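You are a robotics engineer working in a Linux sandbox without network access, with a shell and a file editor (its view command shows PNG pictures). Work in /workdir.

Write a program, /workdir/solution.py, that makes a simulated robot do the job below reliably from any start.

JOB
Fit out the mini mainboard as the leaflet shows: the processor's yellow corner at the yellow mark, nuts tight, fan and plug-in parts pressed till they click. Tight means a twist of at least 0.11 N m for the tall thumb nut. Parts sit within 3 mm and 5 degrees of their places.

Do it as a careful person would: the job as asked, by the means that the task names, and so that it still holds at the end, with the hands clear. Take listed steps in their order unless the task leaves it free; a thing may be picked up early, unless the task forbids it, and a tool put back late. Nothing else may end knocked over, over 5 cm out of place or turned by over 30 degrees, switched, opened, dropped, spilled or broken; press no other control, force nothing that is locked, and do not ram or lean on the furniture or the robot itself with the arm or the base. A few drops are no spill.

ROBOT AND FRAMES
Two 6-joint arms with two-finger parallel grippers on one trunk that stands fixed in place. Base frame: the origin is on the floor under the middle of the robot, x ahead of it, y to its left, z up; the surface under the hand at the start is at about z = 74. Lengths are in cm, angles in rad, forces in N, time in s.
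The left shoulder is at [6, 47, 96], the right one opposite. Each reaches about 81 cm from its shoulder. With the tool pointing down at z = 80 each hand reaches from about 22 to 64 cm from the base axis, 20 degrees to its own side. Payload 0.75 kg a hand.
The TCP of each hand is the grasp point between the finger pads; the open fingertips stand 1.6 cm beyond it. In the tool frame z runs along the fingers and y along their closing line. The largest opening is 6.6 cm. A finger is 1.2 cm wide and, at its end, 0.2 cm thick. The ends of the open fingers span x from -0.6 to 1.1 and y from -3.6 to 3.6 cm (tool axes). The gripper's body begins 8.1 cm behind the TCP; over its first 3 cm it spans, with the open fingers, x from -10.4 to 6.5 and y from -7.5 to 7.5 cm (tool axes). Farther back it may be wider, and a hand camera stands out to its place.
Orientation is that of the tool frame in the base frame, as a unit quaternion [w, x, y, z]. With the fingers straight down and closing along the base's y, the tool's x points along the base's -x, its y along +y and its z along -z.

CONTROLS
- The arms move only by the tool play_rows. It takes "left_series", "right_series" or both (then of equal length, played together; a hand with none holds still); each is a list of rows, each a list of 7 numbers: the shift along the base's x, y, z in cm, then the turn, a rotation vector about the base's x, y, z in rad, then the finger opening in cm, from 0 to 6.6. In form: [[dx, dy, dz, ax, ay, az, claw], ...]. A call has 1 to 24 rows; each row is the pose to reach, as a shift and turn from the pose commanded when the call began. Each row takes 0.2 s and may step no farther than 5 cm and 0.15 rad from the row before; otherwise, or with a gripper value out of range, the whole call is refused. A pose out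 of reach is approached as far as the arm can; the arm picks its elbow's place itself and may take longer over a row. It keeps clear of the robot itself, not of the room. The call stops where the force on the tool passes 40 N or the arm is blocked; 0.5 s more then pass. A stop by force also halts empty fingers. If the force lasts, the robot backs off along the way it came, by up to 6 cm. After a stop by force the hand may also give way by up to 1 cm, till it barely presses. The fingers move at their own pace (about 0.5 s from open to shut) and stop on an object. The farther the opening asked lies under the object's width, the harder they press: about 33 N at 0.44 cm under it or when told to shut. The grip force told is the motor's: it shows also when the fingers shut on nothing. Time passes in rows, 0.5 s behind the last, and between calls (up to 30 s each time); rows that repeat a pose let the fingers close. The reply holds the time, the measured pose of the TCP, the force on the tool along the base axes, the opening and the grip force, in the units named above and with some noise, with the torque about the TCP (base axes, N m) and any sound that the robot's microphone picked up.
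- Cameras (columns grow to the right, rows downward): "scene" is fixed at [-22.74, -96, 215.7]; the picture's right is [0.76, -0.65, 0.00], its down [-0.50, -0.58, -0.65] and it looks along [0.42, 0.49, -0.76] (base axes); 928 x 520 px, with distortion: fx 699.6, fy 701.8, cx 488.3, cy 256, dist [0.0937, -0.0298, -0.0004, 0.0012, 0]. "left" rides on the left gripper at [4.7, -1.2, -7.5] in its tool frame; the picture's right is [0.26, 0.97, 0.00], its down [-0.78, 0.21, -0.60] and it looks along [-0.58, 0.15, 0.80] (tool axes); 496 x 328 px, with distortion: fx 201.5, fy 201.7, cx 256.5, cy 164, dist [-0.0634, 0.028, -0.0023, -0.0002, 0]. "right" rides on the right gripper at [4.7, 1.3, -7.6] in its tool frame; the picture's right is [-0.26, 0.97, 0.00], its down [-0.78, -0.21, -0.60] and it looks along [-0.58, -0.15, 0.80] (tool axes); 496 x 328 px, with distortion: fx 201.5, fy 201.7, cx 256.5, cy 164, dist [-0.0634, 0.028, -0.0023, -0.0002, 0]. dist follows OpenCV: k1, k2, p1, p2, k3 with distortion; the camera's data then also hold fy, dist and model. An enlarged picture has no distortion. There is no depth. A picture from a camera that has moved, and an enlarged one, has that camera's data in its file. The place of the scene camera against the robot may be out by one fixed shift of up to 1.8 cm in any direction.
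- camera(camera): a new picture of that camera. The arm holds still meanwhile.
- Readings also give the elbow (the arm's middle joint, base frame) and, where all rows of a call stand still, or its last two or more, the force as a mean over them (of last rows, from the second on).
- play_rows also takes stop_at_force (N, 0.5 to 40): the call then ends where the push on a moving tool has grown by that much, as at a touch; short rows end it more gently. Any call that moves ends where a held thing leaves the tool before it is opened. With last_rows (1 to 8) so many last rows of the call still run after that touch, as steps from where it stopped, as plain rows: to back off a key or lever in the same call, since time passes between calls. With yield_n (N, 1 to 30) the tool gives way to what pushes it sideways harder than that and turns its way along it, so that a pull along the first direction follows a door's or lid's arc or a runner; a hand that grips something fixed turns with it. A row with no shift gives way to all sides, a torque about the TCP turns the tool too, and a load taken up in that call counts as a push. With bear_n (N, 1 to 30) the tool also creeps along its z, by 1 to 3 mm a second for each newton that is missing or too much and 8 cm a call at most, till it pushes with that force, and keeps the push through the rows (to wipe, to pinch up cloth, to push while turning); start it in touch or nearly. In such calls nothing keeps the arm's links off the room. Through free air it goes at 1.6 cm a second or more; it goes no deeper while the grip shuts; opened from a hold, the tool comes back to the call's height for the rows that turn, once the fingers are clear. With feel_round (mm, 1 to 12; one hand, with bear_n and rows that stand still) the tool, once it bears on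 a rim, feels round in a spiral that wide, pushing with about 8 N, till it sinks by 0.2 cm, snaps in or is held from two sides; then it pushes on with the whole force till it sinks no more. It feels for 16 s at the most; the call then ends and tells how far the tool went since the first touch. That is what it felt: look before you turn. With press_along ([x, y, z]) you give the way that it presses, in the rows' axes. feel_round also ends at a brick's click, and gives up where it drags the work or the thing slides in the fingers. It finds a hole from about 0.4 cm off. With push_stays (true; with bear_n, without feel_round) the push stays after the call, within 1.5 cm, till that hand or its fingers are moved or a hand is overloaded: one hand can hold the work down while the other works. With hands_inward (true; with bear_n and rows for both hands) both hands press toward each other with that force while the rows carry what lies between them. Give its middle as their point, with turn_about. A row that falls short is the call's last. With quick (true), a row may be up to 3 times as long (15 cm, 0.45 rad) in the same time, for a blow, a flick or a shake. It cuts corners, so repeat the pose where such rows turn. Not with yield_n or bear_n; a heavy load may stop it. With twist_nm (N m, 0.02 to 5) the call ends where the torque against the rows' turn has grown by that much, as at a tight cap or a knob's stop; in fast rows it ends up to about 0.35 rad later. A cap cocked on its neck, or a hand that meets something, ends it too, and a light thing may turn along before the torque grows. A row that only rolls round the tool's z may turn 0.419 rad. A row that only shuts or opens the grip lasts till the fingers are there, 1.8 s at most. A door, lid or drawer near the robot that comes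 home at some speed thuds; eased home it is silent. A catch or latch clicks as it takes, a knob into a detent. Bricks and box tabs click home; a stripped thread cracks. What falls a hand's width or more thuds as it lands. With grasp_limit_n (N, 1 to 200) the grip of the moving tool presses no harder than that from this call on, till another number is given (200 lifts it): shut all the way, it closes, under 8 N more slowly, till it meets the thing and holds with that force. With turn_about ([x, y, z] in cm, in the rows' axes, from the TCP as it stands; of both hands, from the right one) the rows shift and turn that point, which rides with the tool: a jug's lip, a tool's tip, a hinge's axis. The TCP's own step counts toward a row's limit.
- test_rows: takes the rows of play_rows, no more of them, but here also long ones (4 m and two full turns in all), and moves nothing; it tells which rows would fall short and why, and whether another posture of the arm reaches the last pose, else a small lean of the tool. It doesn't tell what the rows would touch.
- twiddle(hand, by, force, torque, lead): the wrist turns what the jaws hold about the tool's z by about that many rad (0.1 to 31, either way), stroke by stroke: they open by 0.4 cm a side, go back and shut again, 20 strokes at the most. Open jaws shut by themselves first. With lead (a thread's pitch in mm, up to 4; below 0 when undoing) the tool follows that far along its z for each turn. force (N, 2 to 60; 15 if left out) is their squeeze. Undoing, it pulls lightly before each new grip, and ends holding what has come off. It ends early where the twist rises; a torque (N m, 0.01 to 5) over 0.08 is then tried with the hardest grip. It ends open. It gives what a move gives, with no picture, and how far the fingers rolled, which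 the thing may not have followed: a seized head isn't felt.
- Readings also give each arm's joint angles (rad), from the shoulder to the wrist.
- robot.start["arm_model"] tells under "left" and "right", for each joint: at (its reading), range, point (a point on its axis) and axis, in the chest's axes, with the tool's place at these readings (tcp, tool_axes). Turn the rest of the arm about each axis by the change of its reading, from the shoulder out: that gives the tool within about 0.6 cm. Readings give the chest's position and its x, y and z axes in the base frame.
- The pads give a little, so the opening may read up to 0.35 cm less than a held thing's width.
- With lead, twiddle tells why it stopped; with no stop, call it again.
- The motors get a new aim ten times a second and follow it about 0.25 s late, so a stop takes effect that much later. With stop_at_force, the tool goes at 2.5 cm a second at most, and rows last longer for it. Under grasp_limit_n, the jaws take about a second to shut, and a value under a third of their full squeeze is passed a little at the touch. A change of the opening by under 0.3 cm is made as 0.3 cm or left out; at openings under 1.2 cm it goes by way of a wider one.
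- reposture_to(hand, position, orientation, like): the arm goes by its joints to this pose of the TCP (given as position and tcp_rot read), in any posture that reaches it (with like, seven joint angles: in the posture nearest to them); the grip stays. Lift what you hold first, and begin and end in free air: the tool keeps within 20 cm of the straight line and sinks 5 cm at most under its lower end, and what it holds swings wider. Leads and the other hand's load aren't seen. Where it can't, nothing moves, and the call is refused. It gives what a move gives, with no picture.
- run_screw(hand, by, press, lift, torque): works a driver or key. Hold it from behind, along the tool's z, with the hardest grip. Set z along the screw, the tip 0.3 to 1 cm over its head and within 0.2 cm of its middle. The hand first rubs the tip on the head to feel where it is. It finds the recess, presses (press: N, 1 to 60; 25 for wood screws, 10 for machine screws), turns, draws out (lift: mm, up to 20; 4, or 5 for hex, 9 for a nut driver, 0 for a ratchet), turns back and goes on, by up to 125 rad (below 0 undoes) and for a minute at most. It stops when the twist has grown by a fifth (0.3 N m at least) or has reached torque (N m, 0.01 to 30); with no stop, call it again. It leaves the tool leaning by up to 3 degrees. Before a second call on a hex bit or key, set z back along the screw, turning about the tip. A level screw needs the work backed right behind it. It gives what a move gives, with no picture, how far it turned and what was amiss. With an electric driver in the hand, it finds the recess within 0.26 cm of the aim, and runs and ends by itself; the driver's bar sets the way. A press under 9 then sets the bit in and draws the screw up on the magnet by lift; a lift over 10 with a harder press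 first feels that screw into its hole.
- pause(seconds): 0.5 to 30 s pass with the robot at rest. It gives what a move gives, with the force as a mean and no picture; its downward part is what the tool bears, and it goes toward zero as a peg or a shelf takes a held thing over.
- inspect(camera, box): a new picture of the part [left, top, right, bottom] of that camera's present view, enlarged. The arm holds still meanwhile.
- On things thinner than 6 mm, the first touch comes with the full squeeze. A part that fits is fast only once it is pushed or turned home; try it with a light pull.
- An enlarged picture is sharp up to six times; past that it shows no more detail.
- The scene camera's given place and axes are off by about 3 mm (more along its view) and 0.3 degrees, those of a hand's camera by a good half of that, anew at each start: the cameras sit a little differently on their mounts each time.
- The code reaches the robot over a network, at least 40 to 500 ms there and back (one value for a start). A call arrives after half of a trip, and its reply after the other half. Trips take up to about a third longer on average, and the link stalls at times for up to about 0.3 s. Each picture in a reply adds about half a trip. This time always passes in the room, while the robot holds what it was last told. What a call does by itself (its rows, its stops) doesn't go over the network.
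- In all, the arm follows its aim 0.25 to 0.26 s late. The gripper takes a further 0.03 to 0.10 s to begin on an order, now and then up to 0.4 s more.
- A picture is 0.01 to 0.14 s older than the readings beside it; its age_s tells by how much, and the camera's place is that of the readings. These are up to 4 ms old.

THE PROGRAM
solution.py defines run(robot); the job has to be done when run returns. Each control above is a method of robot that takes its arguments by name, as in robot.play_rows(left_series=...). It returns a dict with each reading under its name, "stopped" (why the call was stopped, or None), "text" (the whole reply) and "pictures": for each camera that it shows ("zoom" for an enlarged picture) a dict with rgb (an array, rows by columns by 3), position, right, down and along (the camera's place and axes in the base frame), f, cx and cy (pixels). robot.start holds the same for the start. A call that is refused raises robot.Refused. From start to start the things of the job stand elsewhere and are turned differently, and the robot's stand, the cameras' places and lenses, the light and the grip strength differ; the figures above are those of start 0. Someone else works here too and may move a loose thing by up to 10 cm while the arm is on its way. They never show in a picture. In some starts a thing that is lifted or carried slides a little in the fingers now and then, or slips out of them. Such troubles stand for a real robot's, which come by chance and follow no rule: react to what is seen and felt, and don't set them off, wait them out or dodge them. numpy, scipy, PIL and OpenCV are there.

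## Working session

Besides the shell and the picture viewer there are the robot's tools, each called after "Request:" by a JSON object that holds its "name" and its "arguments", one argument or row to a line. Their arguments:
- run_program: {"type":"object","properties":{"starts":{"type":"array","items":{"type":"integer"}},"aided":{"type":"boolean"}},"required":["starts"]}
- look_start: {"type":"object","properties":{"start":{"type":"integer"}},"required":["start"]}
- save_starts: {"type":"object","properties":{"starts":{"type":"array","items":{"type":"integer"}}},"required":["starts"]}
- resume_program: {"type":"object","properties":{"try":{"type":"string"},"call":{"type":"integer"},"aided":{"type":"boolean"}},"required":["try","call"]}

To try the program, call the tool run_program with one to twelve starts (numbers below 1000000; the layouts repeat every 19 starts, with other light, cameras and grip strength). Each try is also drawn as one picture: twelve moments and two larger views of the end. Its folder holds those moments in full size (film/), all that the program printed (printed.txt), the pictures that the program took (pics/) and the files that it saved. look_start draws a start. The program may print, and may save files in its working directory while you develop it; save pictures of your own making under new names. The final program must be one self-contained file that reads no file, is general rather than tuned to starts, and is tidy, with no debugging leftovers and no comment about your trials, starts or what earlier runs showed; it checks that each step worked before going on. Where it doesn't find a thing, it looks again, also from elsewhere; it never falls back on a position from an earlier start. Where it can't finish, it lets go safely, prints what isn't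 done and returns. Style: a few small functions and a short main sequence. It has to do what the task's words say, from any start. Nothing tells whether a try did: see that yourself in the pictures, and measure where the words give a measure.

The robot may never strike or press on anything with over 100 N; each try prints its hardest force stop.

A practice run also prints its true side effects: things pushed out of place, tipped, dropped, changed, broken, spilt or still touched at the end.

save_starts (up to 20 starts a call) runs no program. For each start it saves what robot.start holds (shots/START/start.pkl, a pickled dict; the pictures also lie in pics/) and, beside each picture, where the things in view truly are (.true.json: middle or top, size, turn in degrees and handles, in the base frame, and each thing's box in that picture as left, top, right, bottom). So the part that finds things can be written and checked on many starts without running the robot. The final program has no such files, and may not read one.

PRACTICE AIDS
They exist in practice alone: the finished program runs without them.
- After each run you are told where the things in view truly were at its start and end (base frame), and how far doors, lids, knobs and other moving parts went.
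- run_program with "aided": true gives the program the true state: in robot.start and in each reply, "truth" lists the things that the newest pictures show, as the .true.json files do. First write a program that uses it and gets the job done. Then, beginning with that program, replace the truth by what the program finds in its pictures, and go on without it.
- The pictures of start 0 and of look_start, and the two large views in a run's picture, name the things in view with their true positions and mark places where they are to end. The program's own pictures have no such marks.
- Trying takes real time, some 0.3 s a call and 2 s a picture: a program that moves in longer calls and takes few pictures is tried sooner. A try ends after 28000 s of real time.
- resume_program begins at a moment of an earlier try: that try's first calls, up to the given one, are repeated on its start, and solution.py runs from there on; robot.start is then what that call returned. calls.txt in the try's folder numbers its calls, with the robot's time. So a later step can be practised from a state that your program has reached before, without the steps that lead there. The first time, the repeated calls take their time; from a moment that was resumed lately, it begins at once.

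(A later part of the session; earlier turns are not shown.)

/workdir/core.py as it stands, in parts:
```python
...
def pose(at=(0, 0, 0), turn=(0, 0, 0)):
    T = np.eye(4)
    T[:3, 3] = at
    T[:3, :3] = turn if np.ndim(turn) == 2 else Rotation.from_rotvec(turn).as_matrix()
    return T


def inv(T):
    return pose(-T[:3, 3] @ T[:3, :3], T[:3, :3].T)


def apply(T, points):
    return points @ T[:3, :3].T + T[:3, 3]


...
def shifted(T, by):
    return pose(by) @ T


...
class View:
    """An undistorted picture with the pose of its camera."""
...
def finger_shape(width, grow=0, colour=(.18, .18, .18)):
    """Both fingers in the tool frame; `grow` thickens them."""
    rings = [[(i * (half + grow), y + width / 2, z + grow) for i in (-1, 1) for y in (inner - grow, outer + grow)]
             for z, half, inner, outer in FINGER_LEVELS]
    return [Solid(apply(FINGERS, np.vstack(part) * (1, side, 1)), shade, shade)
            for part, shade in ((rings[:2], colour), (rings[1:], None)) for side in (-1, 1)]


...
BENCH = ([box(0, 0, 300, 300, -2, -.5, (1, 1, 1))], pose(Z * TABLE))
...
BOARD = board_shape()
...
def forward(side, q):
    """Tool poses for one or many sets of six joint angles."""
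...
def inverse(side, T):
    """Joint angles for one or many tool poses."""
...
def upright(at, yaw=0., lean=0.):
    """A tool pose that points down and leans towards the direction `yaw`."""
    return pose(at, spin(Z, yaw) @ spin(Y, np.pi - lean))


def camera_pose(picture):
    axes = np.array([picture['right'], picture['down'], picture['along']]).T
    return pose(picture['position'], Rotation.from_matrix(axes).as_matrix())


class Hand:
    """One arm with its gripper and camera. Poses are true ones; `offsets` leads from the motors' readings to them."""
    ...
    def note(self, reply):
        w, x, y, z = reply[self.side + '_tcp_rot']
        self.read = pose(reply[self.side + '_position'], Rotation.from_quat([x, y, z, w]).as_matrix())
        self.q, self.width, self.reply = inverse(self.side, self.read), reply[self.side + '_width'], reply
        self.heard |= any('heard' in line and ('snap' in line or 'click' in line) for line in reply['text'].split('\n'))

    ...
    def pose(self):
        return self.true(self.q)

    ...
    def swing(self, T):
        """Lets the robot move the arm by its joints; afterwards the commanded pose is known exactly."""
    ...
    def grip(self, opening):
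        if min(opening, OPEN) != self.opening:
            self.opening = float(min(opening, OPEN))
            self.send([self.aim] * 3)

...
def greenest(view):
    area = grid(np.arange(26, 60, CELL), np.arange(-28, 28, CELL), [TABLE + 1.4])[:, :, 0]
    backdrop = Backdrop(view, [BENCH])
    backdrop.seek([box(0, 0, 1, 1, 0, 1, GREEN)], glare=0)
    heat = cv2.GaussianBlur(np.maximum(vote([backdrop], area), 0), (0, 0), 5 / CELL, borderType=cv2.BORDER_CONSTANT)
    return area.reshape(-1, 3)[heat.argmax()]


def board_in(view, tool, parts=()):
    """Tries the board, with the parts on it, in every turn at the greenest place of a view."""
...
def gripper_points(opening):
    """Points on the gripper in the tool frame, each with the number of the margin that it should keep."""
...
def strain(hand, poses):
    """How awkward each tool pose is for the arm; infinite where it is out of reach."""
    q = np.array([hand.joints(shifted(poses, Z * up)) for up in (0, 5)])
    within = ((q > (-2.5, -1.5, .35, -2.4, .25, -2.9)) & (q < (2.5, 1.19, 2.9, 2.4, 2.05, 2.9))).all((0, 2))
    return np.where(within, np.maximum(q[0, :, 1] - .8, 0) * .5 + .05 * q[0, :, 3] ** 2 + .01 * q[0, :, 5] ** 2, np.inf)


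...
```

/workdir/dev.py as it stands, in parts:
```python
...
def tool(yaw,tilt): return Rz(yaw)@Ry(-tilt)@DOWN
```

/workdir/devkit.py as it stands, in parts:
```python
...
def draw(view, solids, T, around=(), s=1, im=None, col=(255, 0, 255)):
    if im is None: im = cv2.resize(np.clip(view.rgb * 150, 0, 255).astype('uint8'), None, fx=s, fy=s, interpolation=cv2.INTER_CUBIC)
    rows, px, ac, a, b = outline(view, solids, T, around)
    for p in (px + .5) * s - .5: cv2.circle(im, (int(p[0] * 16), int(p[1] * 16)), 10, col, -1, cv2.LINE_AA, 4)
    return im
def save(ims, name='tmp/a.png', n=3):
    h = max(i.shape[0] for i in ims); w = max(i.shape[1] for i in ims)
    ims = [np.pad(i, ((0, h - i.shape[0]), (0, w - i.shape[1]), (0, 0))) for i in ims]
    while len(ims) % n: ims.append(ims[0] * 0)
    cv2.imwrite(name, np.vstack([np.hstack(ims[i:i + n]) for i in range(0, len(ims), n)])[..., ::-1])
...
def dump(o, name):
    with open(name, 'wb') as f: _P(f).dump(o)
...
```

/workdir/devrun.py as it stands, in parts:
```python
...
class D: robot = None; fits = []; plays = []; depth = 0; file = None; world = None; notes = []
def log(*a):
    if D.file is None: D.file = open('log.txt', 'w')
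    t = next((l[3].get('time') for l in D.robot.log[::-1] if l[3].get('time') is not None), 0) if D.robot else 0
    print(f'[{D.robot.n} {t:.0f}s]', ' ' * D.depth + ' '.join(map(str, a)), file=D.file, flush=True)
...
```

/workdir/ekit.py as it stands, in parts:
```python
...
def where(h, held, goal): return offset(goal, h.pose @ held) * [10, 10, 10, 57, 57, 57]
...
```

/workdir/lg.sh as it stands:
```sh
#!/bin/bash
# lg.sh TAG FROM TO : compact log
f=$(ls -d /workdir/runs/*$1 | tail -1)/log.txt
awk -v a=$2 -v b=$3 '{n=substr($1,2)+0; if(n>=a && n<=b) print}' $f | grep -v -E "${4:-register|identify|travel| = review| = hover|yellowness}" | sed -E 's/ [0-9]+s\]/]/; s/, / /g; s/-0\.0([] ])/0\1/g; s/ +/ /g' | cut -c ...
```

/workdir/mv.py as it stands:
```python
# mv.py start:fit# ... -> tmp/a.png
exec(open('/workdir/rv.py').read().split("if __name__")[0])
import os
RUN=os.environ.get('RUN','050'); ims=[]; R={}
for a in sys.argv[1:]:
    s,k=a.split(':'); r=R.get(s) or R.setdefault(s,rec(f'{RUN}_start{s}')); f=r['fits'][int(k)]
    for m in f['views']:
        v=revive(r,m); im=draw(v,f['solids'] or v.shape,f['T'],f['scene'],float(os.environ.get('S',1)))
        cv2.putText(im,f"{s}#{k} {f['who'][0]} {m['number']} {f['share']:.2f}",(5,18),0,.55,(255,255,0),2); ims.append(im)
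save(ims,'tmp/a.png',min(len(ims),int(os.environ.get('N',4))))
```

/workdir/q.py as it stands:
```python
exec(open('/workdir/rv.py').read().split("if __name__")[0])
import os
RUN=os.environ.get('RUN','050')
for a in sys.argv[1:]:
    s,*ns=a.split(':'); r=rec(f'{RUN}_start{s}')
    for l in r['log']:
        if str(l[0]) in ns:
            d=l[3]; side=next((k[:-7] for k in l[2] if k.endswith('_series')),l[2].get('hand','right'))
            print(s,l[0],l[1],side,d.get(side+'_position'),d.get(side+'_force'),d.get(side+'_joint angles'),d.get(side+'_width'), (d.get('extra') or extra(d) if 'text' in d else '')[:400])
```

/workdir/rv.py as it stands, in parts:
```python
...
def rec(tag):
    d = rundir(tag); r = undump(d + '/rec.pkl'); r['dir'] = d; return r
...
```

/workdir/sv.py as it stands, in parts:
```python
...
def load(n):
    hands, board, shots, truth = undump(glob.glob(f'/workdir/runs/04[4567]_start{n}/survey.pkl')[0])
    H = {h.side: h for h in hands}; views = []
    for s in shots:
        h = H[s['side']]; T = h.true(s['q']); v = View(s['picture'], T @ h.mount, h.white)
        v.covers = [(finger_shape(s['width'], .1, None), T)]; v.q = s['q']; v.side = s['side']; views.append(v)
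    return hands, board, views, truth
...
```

View /workdir/start0/pics/000_scene.png

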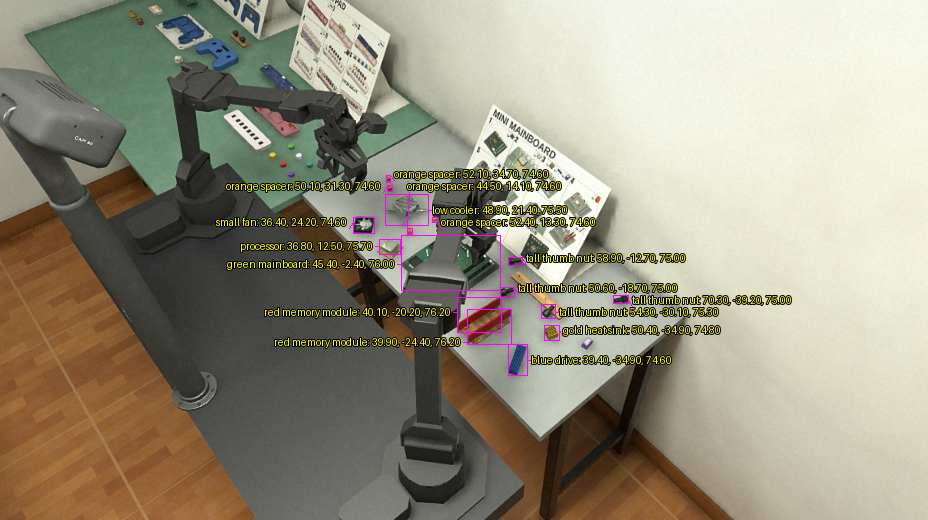

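```bash
cd /workdir; cat build.py; cat > e30.py <<'E'
import pickle
def run(robot):
    hand = Hand(robot, 'right'); rng = np.random.default_rng(1); out = []
    hand.swing(upright([34, -15, 92], .8, 0))
    hand.note(robot.pause(seconds=.5))
    for k in range(700):
        at = np.array([rng.uniform(19, 33), rng.uniform(-40, 8), rng.uniform(75, 88) if k % 2 else 76])
        T = upright(at, rng.uniform(-np.pi, np.pi), rng.uniform(0, .9)); T = T @ pose(turn=Z * np.pi * rng.integers(2))
        if not np.isfinite(strain(hand, T[None])[0]): continue
        A = hand.aim; qs = np.linspace(inverse('right', A), inverse('right', shifted(T, Z * 12)), 5)[1:]
        path = [*forward('right', qs), T]
        rows = [[*(P[:3, 3] - A[:3, 3]), *Rotation.from_matrix(P[:3, :3] @ A[:3, :3].T).as_rotvec(), 3] for P in path]
        try: r = robot.test_rows(right_series=np.round(rows, 5).tolist())['text']
        except robot.Refused as e: r = 'REFUSED ' + str(e)
        out.append((T, r))
    pickle.dump(out, open('body.pkl', 'wb')); print(len(out)); print(out[0][1][:300])
E
python3 build.py e30.py
```

```text
import sys,glob
parts=[open(f).read() for f in sorted(glob.glob('/workdir/src/[0-9]*.py'))]
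core=''.join(p.rstrip('\n')+'\n\n\n' for p in parts).rstrip('\n')+'\n'
open('/workdir/core.py','w').write(core)
extra=''.join('\n\n'+open(f).read() for f in (['/workdir/devkit.py']+sys.argv[1:] if sys.argv[1:] else []))
open('/workdir/solution.py','w').write(core+extra)
```

Request:
{"name": "run_program", "arguments": {
  "starts": [0]
}}

```text
start 0: the program ran to its end; ended at 269 s after 546 calls; force stops 0; side effects: none; picture: runs/051_start0/film.png
truly, at the start (base frame, cm): green mainboard middle [45.4, -2.4, 76.0], turned -87.0 degrees; processor middle [36.8, 12.5, 75.7], turned -75.0 degrees; low cooler middle [48.9, 21.4, 75.5], turned 1.0 degrees; orange spacer middle [52.4, 13.3, 74.6], turned 4.0 degrees; orange spacer middle [44.5, 14.1, 74.6], turned 160.0 degrees; orange spacer middle [50.1, 31.3, 74.6], turned -96.0 degrees; orange spacer middle [52.1, 34.7, 74.6], turned -126.0 degrees; tall thumb nut middle [58.9, -12.7, 75.0], turned -123.0 degrees; tall thumb nut middle [50.6, -18.7, 75.0], turned -22.0 degrees; tall thumb nut middle [54.3, -30.1, 75.3], turned -173.0 degrees; tall thumb nut middle [70.3, -39.2, 75.0], turned 154.0 degrees; red memory module middle [40.1, -20.2, 76.2], turned -93.0 degrees; red memory module middle [39.9, -24.4, 76.2], turned -93.0 degrees; small fan middle [36.4, 24.2, 74.6], turned -43.0 degrees; blue drive middle [39.4, -34.9, 74.6], turned -149.0 degrees; gold heat sink middle [50.4, -34.9, 74.8], turned -109.0 degrees
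truly, at the end (base frame, cm): green mainboard middle [45.4, -2.4, 76.0], turned -87.0 degrees; processor middle [36.8, 12.5, 75.7], turned -75.0 degrees; low cooler middle [48.9, 21.4, 75.5], turned 1.0 degrees; orange spacer middle [52.4, 13.3, 74.6], turned 4.0 degrees; orange spacer middle [44.5, 14.1, 74.6], turned 160.0 degrees; orange spacer middle [50.1, 31.3, 74.6], turned -96.0 degrees; orange spacer middle [52.1, 34.7, 74.6], turned -126.0 degrees; tall thumb nut middle [58.9, -12.7, 75.0], turned -123.0 degrees; tall thumb nut middle [50.6, -18.7, 75.0], turned -22.0 degrees; tall thumb nut middle [54.3, -30.1, 75.3], turned -173.0 degrees; tall thumb nut middle [70.3, -39.2, 75.0], turned 154.0 degrees; red memory module middle [40.1, -20.2, 76.2], turned -93.0 degrees; red memory module middle [39.9, -24.4, 76.2], turned -93.0 degrees; small fan middle [36.4, 24.2, 74.6], turned -43.0 degrees; blue drive middle [39.4, -34.9, 74.6], turned -149.0 degrees; gold heat sink middle [50.4, -34.9, 74.8], turned -109.0 degrees
544
every row is in reach
```

```bash
cd /workdir; cat > t63.py <<'E'
exec(open('/workdir/core.py').read())
import pickle,re,collections
out=pickle.load(open('runs/051_start0/body.pkl','rb'))
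print(collections.Counter(re.sub(r'[\d.]+','#',r)[:110] for T,r in out).most_common(5))
Ts=np.array([T for T,r in out if 'every row' in r or 'body' in r]); bad=np.array(['body' in r for T,r in out if 'every row' in r or 'body' in r])
print(len(Ts),bad.sum())
pts,_=gripper_points(3)
P=np.array([apply(T,pts) for T in Ts])
best=[]
for X0 in np.arange(14,28,.5):
  for Z0 in np.arange(74,100,.5):
    d=np.minimum(X0-P[...,0],Z0-P[...,2]).max(1)
    best.append((((d>0)!=bad).sum(),((d<=0)&bad).sum(),X0,Z0))
print(sorted(best)[:6]); print(sorted(b for b in best if b[1]==0)[:6])
E
python3 t63.py
```

```text
[('every row is in reach', 337), ("right hand would fall short: row # (row #: the arm would meet the robot's body; short by # cm and # rad; no cl", 173), ('right hand would fall short: row #, # (row #: the arm would meet the other arm; short by # cm and # rad; anoth', 9), ('right hand would fall short: row #, #, # (row #: the arm would meet the other arm; short by # cm and # rad; no', 8), ('right hand would fall short: row #, #, # (row #: the arm would meet the other arm; short by # cm and # rad; an', 8)]
512 175
[(np.int64(30), np.int64(10), np.float64(18.0), np.float64(84.5)), (np.int64(30), np.int64(10), np.float64(18.5), np.float64(84.0)), (np.int64(33), np.int64(18), np.float64(18.0), np.float64(84.0)), (np.int64(33), np.int64(21), np.float64(17.5), np.float64(84.5)), (np.int64(34), np.int64(6), np.float64(18.5), np.float64(84.5)), (np.int64(35), np.int64(19), np.float64(18.5), np.float64(83.5))]
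[(np.int64(56), np.int64(0), np.float64(19.5), np.float64(84.5)), (np.int64(62), np.int64(0), np.float64(20.0), np.float64(84.0)), (np.int64(66), np.int64(0), np.float64(19.5), np.float64(85.0)), (np.int64(69), np.int64(0), np.float64(19.0), np.float64(86.0)), (np.int64(71), np.int64(0), np.float64(20.5), np.float64(84.0)), (np.int64(73), np.int64(0), np.float64(20.0), np.float64(84.5))]
```

```bash
cd /workdir; cat >> t63.py <<'E'
def dist(P,X0,Z0):
    dx,dz=P[...,0]-X0,P[...,2]-Z0
    return np.where((dx>0)&(dz>0),np.hypot(dx,dz),np.maximum(dx,dz))
res=[]
for X0 in np.arange(14,21,.5):
  for Z0 in np.arange(79,86,.5):
    d=dist(P,X0,Z0).min(1)
    thr=d[bad].max(); res.append((int((d[~bad]<=thr).sum()),X0,Z0,round(thr,2)))
print(sorted(res)[:5])
_,X0,Z0,thr=sorted(res)[0]; D=dist(P,X0,Z0); d=D.min(1)
o=np.argsort(-d*bad)[:12]
for k in o: print('bad',d[k].round(2),pts[D[k].argmin()].round(1),Ts[k,:3,3].round(1))
o=np.argsort(d+99*bad)[:12]
for k in o: print('ok',d[k].round(2),pts[D[k].argmin()].round(1),Ts[k,:3,3].round(1))
E
python3 t63.py | tail -25
```

```text
[(45, np.float64(19.5), np.float64(84.5), np.float64(-0.23)), (45, np.float64(20.0), np.float64(85.0), np.float64(-0.73)), (45, np.float64(20.5), np.float64(85.5), np.float64(-1.23)), (46, np.float64(19.0), np.float64(84.0), np.float64(0.29)), (48, np.float64(18.0), np.float64(82.5), np.float64(1.66))]
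bad 7.07 [ 1.7 -3.4 -2.5] [ 29.5 -12.3  83.1]
bad 3.28 [-0.9  2.7 -0.5] [ 24.4 -24.2  87.2]
bad 5.83 [-10.5   5.  -10.5] [ 30.2 -30.5  76. ]
bad 3.1 [-0.9  2.7 -0.5] [ 25.1 -25.9  84.5]
bad 6.95 [ 0.9 -1.7  1.6] [28.4 -7.7 82.6]
bad 0.24 [0.9 1.7 1.6] [ 21.7 -35.   76. ]
bad 8.68 [ 6.6  3.  -6.8] [ 30.8 -24.1  76. ]
bad 5.41 [-0.1  1.7  1.7] [ 26.  -32.   86.9]
bad -0.54 [ 0.9 -1.5  1.6] [ 20.4 -19.6  85. ]
bad 7.08 [ 2.6 -7.5 -8.1] [ 32.9 -17.4  76. ]
bad 0.27 [-10.5  -5.  -10.5] [ 25.9 -29.   76. ]
bad 1.74 [ 6.6  3.  -9.2] [32.5 -7.9 81. ]
ok -2.91 [-10.5  -5.  -10.5] [ 27.6 -38.4  77.4]
ok -2.16 [ 6.6 -3.  -9.2] [ 28.4 -29.4  75.7]
ok -1.85 [  3.5   4.  -15. ] [31.4 -7.2 76. ]
ok -1.76 [ 6.6 -3.  -6.8] [23.7 -6.6 76. ]
ok -1.76 [ 6.6 -3.  -9.2] [ 28.5 -18.9  76. ]
ok -1.71 [ 6.6 -3.  -6.8] [ 26.9 -10.9  82.1]
ok -1.66 [ 6.6 -3.  -6.8] [ 27.2 -19.6  81.7]
ok -1.57 [ 6.6  3.  -6.8] [26.1 -4.5 76. ]
ok -1.53 [ 2.7 -4.1 -4.5] [20.  -2.8 76. ]
ok -1.52 [-10.5   5.  -14. ] [ 27.7 -14.5  77.4]
ok -1.32 [-2.7  4.1 -4.2] [ 20.6 -28.6  75.8]
ok -1.26 [ 2.6  7.5 -8.1] [ 23.3 -23.3  76. ]
```

```bash
cd /workdir; ./lg.sh 050_start60 940 1019 'register|identify|travel| = review|yellowness|push|grip|stock' | cut -c1-150; grep stock runs/050_start60/log.txt | tail -1 | tr '>' '\n' | grep -E 'nut|rack'; python3 - <<'E'
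exec(open('/workdir/rv.py').read().split("if __name__")[0])
r=rec('050_start60')
for l in r['log'][:1020][::-1]:
    if l[3].get('truth') and sum('nut' in t['name'] for t in l[3]['truth'])>=3:
        print(l[0],[(t['centre'],t['yaw'],t['foot_top_z']) for t in l[3]['truth'] if 'nut' in t['name']]); break
E
```

```text
[942] settle right <57.10 -34.40 75.94 y-171 t5> 0.090 -> [-0.084 0.025 -0.068]
[944] = fetch right
[944] put right -> (False <26.10 -13.07 74.99 y150 t90>)
[944] lay_down right <26.10 -13.07 74.99 y150 t90>
[947] fit#355 fit_held nut [947] share 0.62 moved [0.01 -0.02 0.11] [0 0.3 0]
[948] settle right <23.91 -11.79 76.78 y150 t3> 0.150 -> [-0.035 0.102 0.119]
[952] let_go right -> nut
[952] fetch nut
[952] hover nut
[954] review right nut
[955] fit#357 fit_loose memory rack [955] share 0.00 moved [0.02 -0.02 0.03] [0.0 0 -1.7]
[955] fit#358 fit_loose memory rack [955] share 0.00 moved [0.0 -0.01 0.0] [0 0 -0.1]
[955] fit#359 review nut [955] share 0.10 moved [0.11 -0.23 0.6] [-0.3 -6.2 0.0]
[955] !! review Setback the nut isn't where it was seen
[955] withdraw 
[962] survey 
[1016] fetch nut
[1016] hover nut
[1018] review right nut
[1019] fit#371 fit_loose memory rack [1019] share 0.00 moved [0 0.0 0] [0 0.0 0]
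[1019] fit#372 fit_loose memory rack [1019] share 0.00 moved [0 0.0 0] [0 0 0.0]
[1019] fit#373 review nut [1019] share 0.00 moved [0.04 0.02 0.04] [0.2 -0.2 0]
[1019] !! review Setback the nut isn't where it was seen
[1019] withdraw 
 peg rack<46.11 -24.44 74.23 y-0 t0
 memory rack<32.84 -18.10 74.02 y94 t0
1020 [([43.4, -16.9, 75.0], -93.0, [74.0, 76.0]), ([42.7, -2.0, 78.4], -113.0, [76.8, 80.1]), ([52.0, -28.8, 75.0], 164.0, [74.0, 76.0]), ([24.2, -12.7, 75.0], -116.0, [74.0, 76.0])]
```

```bash
cd /workdir; RUN=050 N=3 python3 mv.py 60:359 60:373 63:$(grep -B1 "isn't where it was seen" runs/050_start63/log.txt | grep -o 'fit#[0-9]*' | head -1 | cut -c5-) 66:$(grep -B1 "isn't where it was seen" runs/050_start66/log.txt | grep -o 'fit#[0-9]*' | head -1 | cut -c5-) 69:$(grep -B1 "isn't where it was seen" runs/050_start69/log.txt | grep -o 'fit#[0-9]*' | head -1 | cut -c5-) 77:$(grep -B1 "isn't where it was seen" runs/050_start77/log.txt | grep -o 'fit#[0-9]*' | head -1 | cut -c5-)
```

```text
(no output)
```

View /workdir/tmp/a.png

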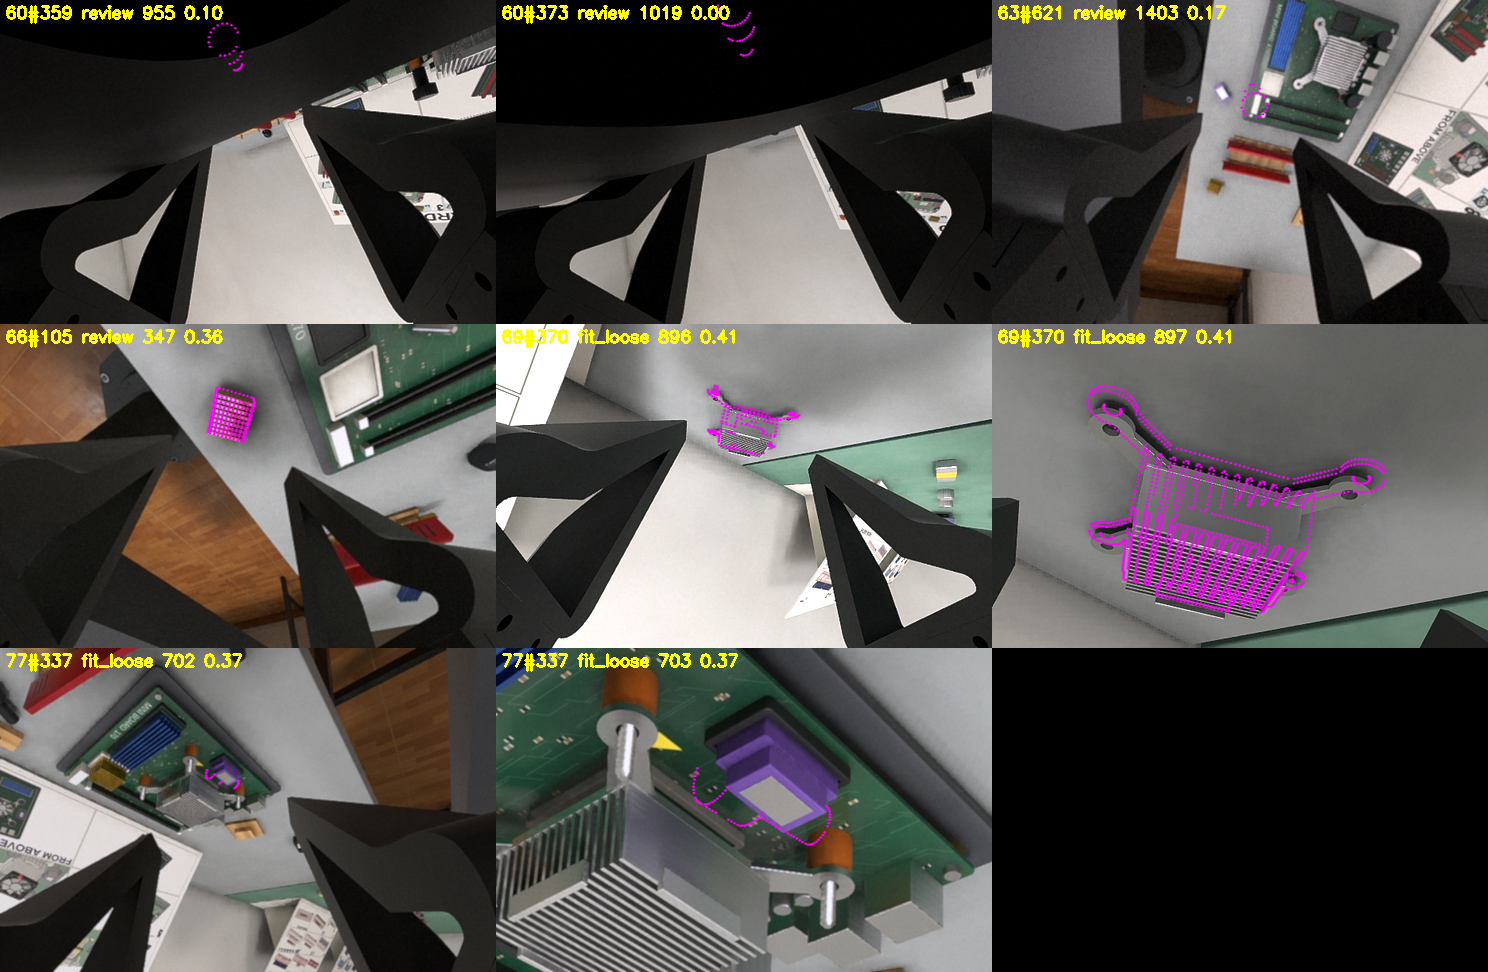

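```bash
cd /workdir; grep -n stock runs/050_start63/log.txt | head -2 | tr '>' '\n' | grep -E 'nut|stock' | cut -c1-60; ./lg.sh 050_start63 1385 1403 | cut -c1-140; echo; for s in 60 62 63 66 69 72; do grep -B3 -m2 "board isn't where" runs/050_start$s/log.txt | grep -E 'register' | tail -2| sed "s/^/$s /" | tr -s ' ' | cut -c1-130; done; echo; ./lg.sh 050_start64 0 30 xxx | cut -c1-130;  ./lg.sh 050_start72 690 731 | cut -c1-170
```

```text
60:[112 124s]  stock memory<38.04 -11.25 74.55 y90 t0
 nut<44.12 -22.79 74.78 y-16 t88
 nut<46.33 -13.18 74.86 y-100 t88
 nut<46.91 -9.33 74.96 y-110 t89
 nut<38.86 -35.13 74.87 y20 t89
1522:[1465 2127s]  stock memory<38.07 -11.21 74.62 y90 t0
 nut<46.99 -9.26 75.03 y-115 t88
 nut<28.41 17.79 74.61 y125 t74
[1385] fit#619 fit_held nut [1385] share 0.53 moved [0.19 0.12 0.04] [0.4 -2.3 -0.1]
[1394] settle right <28.08 5.83 78.21 y30 t48> 0.150 -> [0.978 -0.357 7.255]
[1396] push [0 0 -2.0] moved [1.84 -2.36 7.06] read [-0.9 0.4 -2.4] 
[1397] ** heard: thud
[1397] grip right 2.75 -> 2.76 0.0
[1398] let_go right -> nut
[1398] fetch nut
[1398] hover nut
[1402] grip left 4.97 -> 4.94 0.0
[1402] review left nut
[1403] fit#621 review nut [1403] share 0.17 moved [0.25 0.05 0.08] [0.4 2.4 -0.4]
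[1403] !! review Setback the nut isn't where it was seen
[1403] withdraw 

60 [2498 2993s] fit#895 register board [2498] share 0.45 moved [0.05, 0.53, 0.01] [0.1, 0.1, 0.0]
60 [2577 3097s] fit#922 register board [2577] share 0.42 moved [0.35, 0.51, 0.18] [-0.1, 0.1, -0.5]
62 [2103 2772s] fit#682 register board [2103] share 0.67 moved [0.0, 0.08, -0.17] [0.2, 0.0, -0.0]
62 [2105 2774s] fit#683 register board [2105] share 0.27 moved [0.26, -0.32, 0.76] [0.4, 0.5, 0.0]
63 [2013 2956s] fit#837 register board [2013] share 0.16 moved [-0.17, -0.21, 0.19] [-0.1, -0.1, 0.3]
63 [2030 2993s] fit#838 register board [2030] share 0.41 moved [0.04, -0.18, 0.36] [-0.2, 0.2, 0.2]
66 [2279 2847s] fit#894 register board [2279] share 0.80 moved [-0.04, 0.02, 0.01] [0.1, -0.1, 0.0]
66 [2281 2849s] fit#895 register board [2281] share 0.49 moved [-0.04, 0.06, 0.19] [0.4, 0.0, 0.2]
69 [1012 1248s] fit#413 register board [1012] share 0.49 moved [-0.0, -0.02, -0.05] [-0.1, -0.0, 0.0]
69 [1749 2439s] fit#703 register board [1749] share 0.45 moved [-0.8, -0.04, 0.14] [-0.0, 0.2, 0.0]
72 [730 1001s] fit#308 register board [730] share 0.26 moved [0.16, -0.79, -0.45] [0.5, -0.7, 0.8]
72 [847 1173s] fit#314 register board [847] share 0.45 moved [-0.37, -0.81, -0.29] [-0.7, 1.3, -2.8]

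[0] ====== prepare cpu 0 01:15:15
[0] calibrate (left right)
[5] grip left 1.5 -> 1.56 0.1
[7] grip left 4 -> 4.04 0.1
[9] grip left 6.6 -> 6.6 0.2
[10] fit#0 fit_mount ? [6 8 10] share 0.97 moved [-0.12 -0.04 0.19] [0.1 0.2 -0.1]
[10] fit_mount left -> True
[22] !! locate_board Setback the board wasn't found
[22] withdraw 
[23] push [0.0 0.0 0.0] moved [0.01 -0.03 0.04] read [0.1 -0.1 -0.8] 
[23] grip left 7.5 -> 6.6 0.1
[24] push [0.0 0.0 0.0] moved [-0.17 -0.06 -0.29] read [-1.2 -0.3 -1.6] 
[24] grip right 7.5 -> 6.6 0.1
[24] !! travel TypeError 'NoneType' object is not subscriptable
[24] tion.py" line 1786 in run
 else: _run(robot)
 ~~~~^^^^^^^
 File "solution.py" line 1626 in run
 if not persist(world prepare):
 ~~~~~~~^^^^^^^^^^^^^^^^
 File "solution.py" line 1761 in persist
 try: return _persist(world limited *a)
 ~~~~~~~~^^^^^^^^^^^^^^^^^^^^
 File "solution.py" line 1593 in persist
 withdraw(world)
 ~~~~~~~~^^^^^^^
 File "solution.py" line 1708 in g
 try: r = f(*a **k)
 ~^^^^^^^^^
 File "solution.py" line 1584 in withdraw
 park(world hand)
 ~~~~^^^^^^^^^^^^^
 File "solution.py" line 1211 in park
 travel(world hand hand.home)
 ~~~~~~^^^^^^^^^^^^^^^^^^^^^^^^
 File "solution.py" line 1708 in g
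 try: r = f(*a **k)
 ~^^^^^^^^^
 File "solution.py" line 1196 in travel
 points relief start = gripper_points(hand.opening)[0] Relief(world.scene()) hand.true(hand.wanted)
 ~~~~~~^^^^^^^^^^^^^^^
 File "solution.py" line 606 in __init__
 self.paint(solid T)
 ~~~~~~~~~~^^^^^^^^^^
 File "solution.py" line 616 in paint
 rows columns = (np.arange(c.min() c.max() + 1) for c in self.cells(apply(T solid.corners)))
 ~~~~~^^^^^^^^^^^^^^^^^^
 File "solution.py" line 34 in apply
 return points @ T[:3 :3].T + T[:3 3]
 ~^^^^^^^^
TypeError: 'NoneType' object is not subscriptable

[24] END cpu 10
[694] settle right <57.90 -1.38 81.38 y-112 t32> 0.130 -> [0.015 0.037 0.013]
[698] stroke 8 [(3.13 0.03 81.53) (3.13 0.04 82.29) (3.13 -0.04 80.78) (3.13 0.01 82.42) (3.13 -0.01 81.25) (1.84 -0.06 81.19) (1.84 0.09 81.67) (3.16 0.04 82.15) (3.16 -
[705] settle right <57.90 -1.38 81.37 y-112 t32> 0.130 -> [0.118 -0.056 -0.124]
[709] stroke 8 [(3.16 -0.05 81.15) (3.16 0.04 81.89) (3.16 0.02 81.41) (3.16 0.05 82.57) (3.16 -0.01 81.58) (3.16 0.07 82.66) (3.16 0.02 81.11) (1.84 -0.02 80.96) (1.8 0.
[712] settle right <57.90 -1.38 81.36 y-112 t32> 0.130 -> [-0.024 -0.069 -0.116]
[716] stroke 8 [(3.09 -0.01 81.36) (3.09 -0.01 82.01) (3.09 -0.02 81.1) (1.84 0.02 81.05) (1.84 0.11 81.49) (3.16 0.02 81.77) (3.13 -0.02 81.23)] end miss [0.16 -0.05 0.0
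[717] stroke 8 [(0.0 0.03 81.56)] end miss [-0.1 0.56 0.35]
[717] !! tighten Setback the nut wasn't gripped
[717] withdraw 
[718] push [0.0 0.0 0.0] moved [-0.04 0.04 -0.03] read [0.1 0.3 -0.1] 
[719] grip left 7.22 -> 6.6 0.1
[720] push [0.0 0.0 0.0] moved [0.01 -0.02 0.04] read [-4.7 -2.1 -0.6] 
[721] grip right 0.9 -> 0.99 0.1
[725] tighten nut
[728] grip right 3.1 -> 3.09 0.1
[729] inspect right nut 0.300
[730] !! inspect Setback the board isn't where it was
[730] withdraw 
[731] push [0.0 0.0 0.0] moved [0.01 -0.01 0.03] read [-0.6 -0.5 -0.9] 
[731] grip left 7.5 -> 6.6 0.0
```

```bash
cd /workdir; cat > mb2.py <<'E'
exec(open('/workdir/rv.py').read().split("if __name__")[0])
import os,re
RUN=os.environ.get('RUN','050')
for s in sys.argv[1:]:
    r=rec(f'{RUN}_start{s}'); marks=[(int(m[1]),m[2]) for m in re.finditer(r'\[(\d+) \d+s\] +(?:====== fit_part |(?=tighten|click_in|insert))(\w+)',open(r['dir']+'/log.txt').read())]
    last=None; out=[]; first=None
    for l in r['log']:
        b=[t for t in l[3].get('truth') or [] if 'mainboard' in t['name']]
        if not b: continue
        p=np.r_[b[0]['centre'][:2],b[0]['yaw']]
        if last is None: last=first=p
        if np.abs((p-last)*(1,1,.2)).max()>.35:
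            w=[m for m in marks if m[0]<l[0]][-2:]
            out.append(f"{l[0]}:{w[0][1][:4]}/{w[1][1][:4]}{(p-last).round(1).tolist()}".replace(', ',' ')); last=p
    print(s,' '.join(out),'total',(p-first).round(1))
E
python3 mb2.py 59 62 66 69 72 77 | cut -c1-900; grep stroke runs/050_start62/log.txt | awk '{print $1,$4,$(NF-2),$(NF-1),$NF}' | tr -d ',' | tr '\n' ' ' | cut -c1-2500
```

```text
59 802:inse/inse[-0.3 0.4 1.0] 841:inse/inse[-0.2 0.1 2.0] 952:inse/inse[-0.3 0.2 2.0] 1502:inse/tigh[-0.3 0.4 1.0] 2195:memo/inse[-0.4 -0.3 1.0] total [-1.5  0.8  7. ]
62 831:inse/tigh[-0.4 -0.2 -1.0] 870:inse/tigh[0.4 -0.2 1.0] 941:inse/tigh[-0.2 -0.3 -2.0] 1162:inse/tigh[-0.1 0.0 2.0] 1247:tigh/tigh[-0.4 0.0 2.0] 1316:tigh/tigh[-0.3 0.2 2.0] 1343:tigh/tigh[-0.3 0.2 2.0] 1924:memo/inse[-0.4 0.1 1.0] total [-1.7 -0.2  7. ]
66 805:inse/inse[-0.2 0.2 2.0] 1014:inse/inse[-0.3 0.4 1.0] 1524:inse/tigh[-0.3 0.2 2.0] total [-1.   0.7  4. ]
69 506:inse/inse[-0.1 -0.4 0.0] 1421:inse/tigh[-0.2 -0.4 1.0] 1841:inse/inse[-0.2 -0.4 -1.0] 2072:inse/inse[-0.4 0.0 -1.0] total [-1.1 -1.3 -2. ]
72 668:inse/tigh[-0.2 -0.3 -2.0] 696:inse/tigh[-0.2 -0.3 -2.0] 772:tigh/tigh[-0.2 -0.4 -2.0] 824:tigh/tigh[-0.2 -0.4 -2.0] 948:inse/tigh[-0.4 -0.3 -1.0] 988:inse/tigh[-0.2 0.1 2.0] 1068:inse/tigh[-0.3 0.2 2.0] 1274:inse/tigh[-0.3 -0.3 2.0] 1550:inse/tigh[-0.1 0.0 2.0] 1919:inse/inse[-0.4 0.0 -2.0] total [-2.7 -1.8 -4. ]
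77 1422:inse/tigh[-0.4 -0.1 0.0] 1479:inse/tigh[-0.2 0.0 -2.0] 1726:memo/inse[0.0 0.2 2.0] 2246:memo/inse[0.1 0.4 1.0] 2407:inse/inse[0.1 0.1 2.0] total [-0.4  0.6  3. ]
[802 14 [0.02 -0.12 -0.19] [807 14 [0.09 -0.23 -0.13] [820 14 [-0.12 0.07 -0.48] [833 14 [-0.02 -0.07 -0.41] [840 14 [-0.22 -0.17 -0.26] [847 14 [0.17 -0.11 -0.05] [852 14 [-0.06 -0.17 0.06] [856 14 [-0.0 -0.21 -0.16] [865 14 [0.17 -0.05 -0.03] [869 14 [0.16 -0.03 0.08] [873 14 [0.25 -0.01 0.04] [886 14 [-0.08 -0.08 -0.13] [907 14 [0.1 -0.02 0.05] [911 14 [0.12 -0.09 0.03] [915 14 [0.09 -0.11 -0.02] [919 14 [0.17 -0.13 0.05] [930 14 [0.12 -0.16 -0.22] [943 14 [-0.09 -0.01 -0.51] [954 14 [0.12 -0.22 0.12] [965 14 [0.14 -0.07 0.06] [969 14 [0.1 -0.06 0.1] [973 14 [0.01 0.01 0.06] [977 14 [0.09 -0.09 0.09] [981 14 [0.1 -0.02 0.13] [994 14 [0.19 -0.25 -0.05] [1007 14 [0.12 0.02 -0.25] [1012 14 [-0.02 -0.09 -0.06] [1016 14 [-0.05 -0.11 -0.15] [1020 14 [-0.03 -0.11 -0.19] [1029 14 [0.03 -0.12 0.02] [1033 14 [0.19 -0.07 0.06] [1038 14 [-0.05 -0.08 0.02] [1042 14 [0.12 -0.1 0.0] [1046 14 [-0.07 -0.15 0.11] [1151 12 [-0.04 -0.03 0.12] [1155 12 [0.12 0.02 0.16] [1160 12 [0.11 -0.12 -0.04] [1164 12 [0.13 -0.04 0.12] [1168 12 [-0.17 -0.11 0.03] [1173 12 [0.11 -0.1 0.08] [1174 12 [1.03 0.38 0.21] [1208 12 [-0.06 -0.35 0.01] [1213 12 [-0.04 -0.27 0.06] [1222 12 [-0.24 -0.18 -0.31] [1227 12 [-0.19 -0.12 -0.32] [1236 12 [-0.28 -0.15 -0.33] [1249 12 [-0.14 -0.21 0.11] [1262 12 [0.0 -0.03 0.14] [1266 12 [0.05 0.03 0.11] [1270 12 [0.04 -0.1 0.1] [1274 12 [0.04 -0.05 0.29] [1287 12 [-0.26 0.07 -0.11] [1297 12 [0.78 0.53 0.11] [1319 14 [-0.18 -0.18 -0.13] [1330 14 [-0.11 -0.13 0.18] [1337 14 [-0.06 -0.12 0.03] [1341 14 [0.13 -0.04 0.08] [1345 14 [0.15 -0.0 0.18] [1358 14 [-0.28 0.07 -0.53] [1367 14 [0.15 0.17 -0.24] [1377 14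 [0.3 0.18 0.87] [1403 17 [0.06 -0.16 0.03] [1407 17 [0.1 -0.16 0.09] [1418 17 [-0.01 -0.15 0.01] [1422 17 [-0.01 -0.05 -0.1] [1426 17 [0.02 -0.08 -0.13] [1504 40 [0.09 -0.16 0.02] [1508 40 [0.13 0.08 -0.05] [1512 40 [0.24 -0.07 -0.19] [1517 40 [0.24 -0.09 -0.08] [1538 40 [0.03 -0.12 -0.15] [1542 40 [0.06 -0.07 -0.12] [1546 40 [-0.03 -0.06 -0.17] [1550 40 [-0.07 -0.13 -0.22] [1561 40 [-0.06 -0.08 -0.3] [1566 40 [-0.05 -0.08 -0.25] [1661 44 [-0.07 -0.07 0.04] [1665 44 [-0.01 -0.07 -0.02] [1669 44 [-0.06 -0.11 -0.03] [1673 44 [0.05 -0.01 -0.02] [1690 44 [0.01 -0.13 0.25] [1695 44 [0.09 -0.09 0.28] [1708 44 [0.09 -0.11 -0.02] [1712 44 [0.03 -0.25 0.03] 
```

```bash
cd /workdir; for s in 62 69; do grep -E '======|END' runs/050_start$s/log.txt | sed -E 's/====== (fit_part )?//' | tr '\n' ' '; echo; done; nproc; S=1 RUN=050 N=4 python3 mv.py 62:683 63:837 66:895 69:413 69:703 72:308 60:895 63:838
```

```text
[0 0s] prepare cpu 1 01:16:11 [58 69s] processor cpu 17 01:18:01 [159 188s] heat sink cpu 57 01:22:59 [221 259s] drive cpu 65 01:24:26 [291 346s] radio cpu 73 01:26:01 [506 576s] spacer cpu 90 01:30:07 [573 661s] spacer cpu 98 01:31:18 [605 701s] spacer cpu 102 01:31:55 [635 739s] spacer cpu 107 01:32:31 [665 777s] cooler cpu 112 01:33:09 [743 886s] nut cpu 121 01:34:49 [1051 1289s] nut cpu 131 01:43:22 [1431 1817s] nut cpu 147 01:53:49 [1571 2067s] nut cpu 161 01:58:52 [1717 2327s] fan cpu 173 02:03:26 [1870 2482s] memory cpu 191 02:06:14 [2133 2824s] memory cpu 223 02:14:40 [2163 2866s] g cpu 226 02:15:14 [2163 2866s] END cpu 226 
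[0 0s] prepare cpu 1 01:16:11 [58 68s] processor cpu 17 01:17:58 [156 179s] heat sink cpu 71 01:23:26 [275 325s] drive cpu 87 01:26:24 [341 402s] radio cpu 95 01:27:46 [682 794s] spacer cpu 141 01:34:27 [761 909s] spacer cpu 151 01:35:46 [799 957s] spacer cpu 155 01:36:27 [853 1032s] spacer cpu 163 01:37:35 [891 1081s] cooler cpu 168 01:38:17 [1053 1301s] nut cpu 208 01:42:02 [1146 1477s] nut cpu 218 01:46:35 [1294 1722s] nut cpu 228 01:51:24 [1437 1966s] nut cpu 241 01:56:30 [1570 2222s] fan cpu 255 02:01:32 [1645 2324s] memory cpu 263 02:03:14 [2186 2958s] memory cpu 321 02:24:02 [2323 3167s] g cpu 355 02:29:38 [2323 3167s] END cpu 355 
2
```

View /workdir/tmp/a.png

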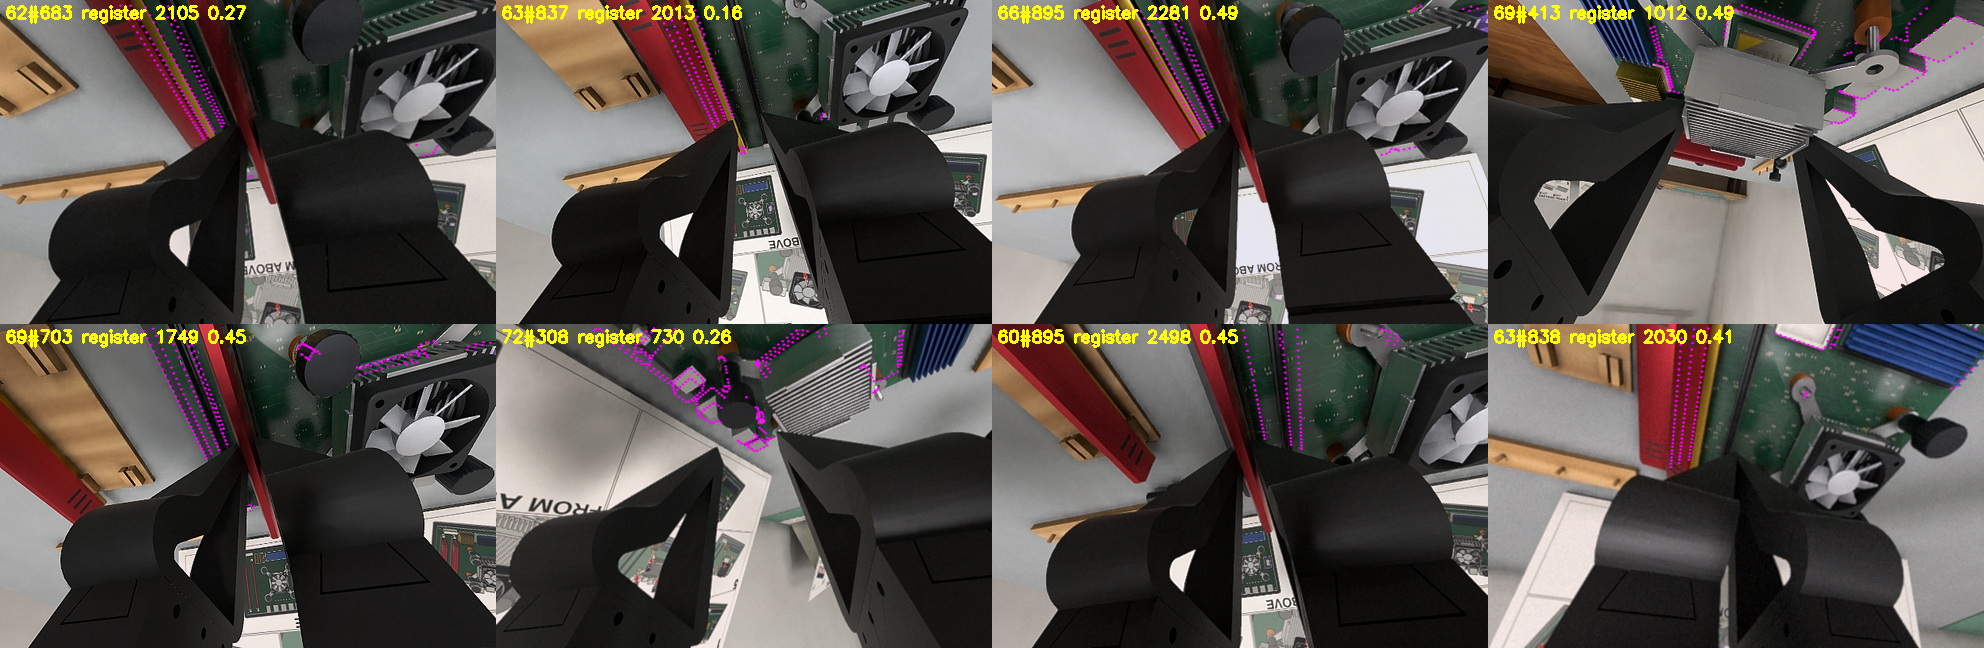

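```bash
cd /workdir
ls runs/050_start64/pics | tr '\n' ' '; python3 - <<'E'
import cv2,glob,numpy as np
fs=sorted(glob.glob('/workdir/runs/050_start64/pics/*zoom.png'))[-6:]
ims=[cv2.imread(f) for f in fs]; h=min(i.shape[0] for i in ims)
cv2.imwrite('/workdir/tmp/a.png',np.vstack([np.hstack([i[:h,:490] for i in ims[0::2]]),np.hstack([i[:h,:490] for i in ims[1::2]])]))
E
```

```text
000_left.json 000_left.png 000_right.json 000_right.png 000_scene.json 000_scene.png 005_zoom.json 005_zoom.png 007_zoom.json 007_zoom.png 010_zoom.json 010_zoom.png 012_zoom.json 012_zoom.png 014_zoom.json 014_zoom.png 017_zoom.json 017_zoom.png 020_zoom.json 020_zoom.png 022_zoom.json 022_zoom.png 025_zoom.json 025_zoom.png 027_zoom.json 027_zoom.png 
```

View /workdir/tmp/a.png

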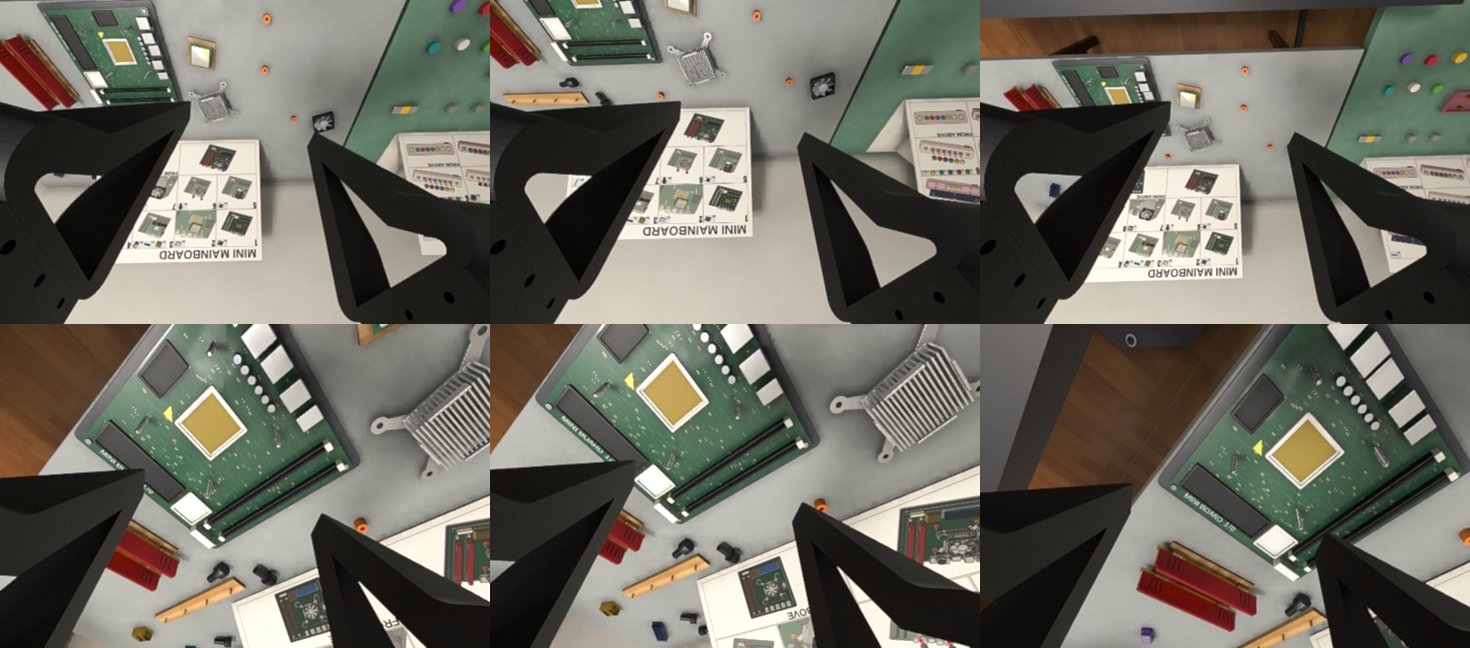

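```bash
cd /workdir; cat > t64.py <<'E'
exec(open('/workdir/rv.py').read().split("if __name__")[0])
import time
def load(d,n,white):
    j=json.load(open(f'{d}/pics/{n:03d}_zoom.json')); rgb=cv2.imread(f'{d}/pics/{n:03d}_zoom.png')[...,::-1]
    p=dict(j,rgb=rgb); return View(p,camera_pose(p),white)
d='runs/050_start64'; r=rec('050_start64'); hand=r['world'].hands[0]; print(hand.white)
ims=[]
for n in (17,22,27):
    v=load(d,n,hand.white); tool=v.T@inv(hand.given_mount); v.T=tool@hand.mount; v.covers=[(finger_shape(6.6,.08,None),tool)]
    t=time.time(); print(n,greenest(v).round(1)); T,s=board_in(v,tool); print(T[:3,3].round(1),np.degrees(np.arctan2(T[1,0],T[0,0])),s,time.time()-t)
    ims.append(draw(v,BOARD,T,[BENCH]))
save(ims)
E
python3 t64.py
```

```text
[147. 147. 140.]
17 [40.4  6.  75.4]
[38.5  4.9 74.4] -0.7393674985624341 0.2255148607527169 2.6831777095794678
22 [39.6  6.4 75.4]
[35.7  4.6 73.8] -3.914409491650444 0.4805738513508571 2.547304391860962
27 [39.2  8.8 75.4]
[36.4  8.4 71.2] -43.00536293683908 0.31050303742516205 2.5735974311828613
```

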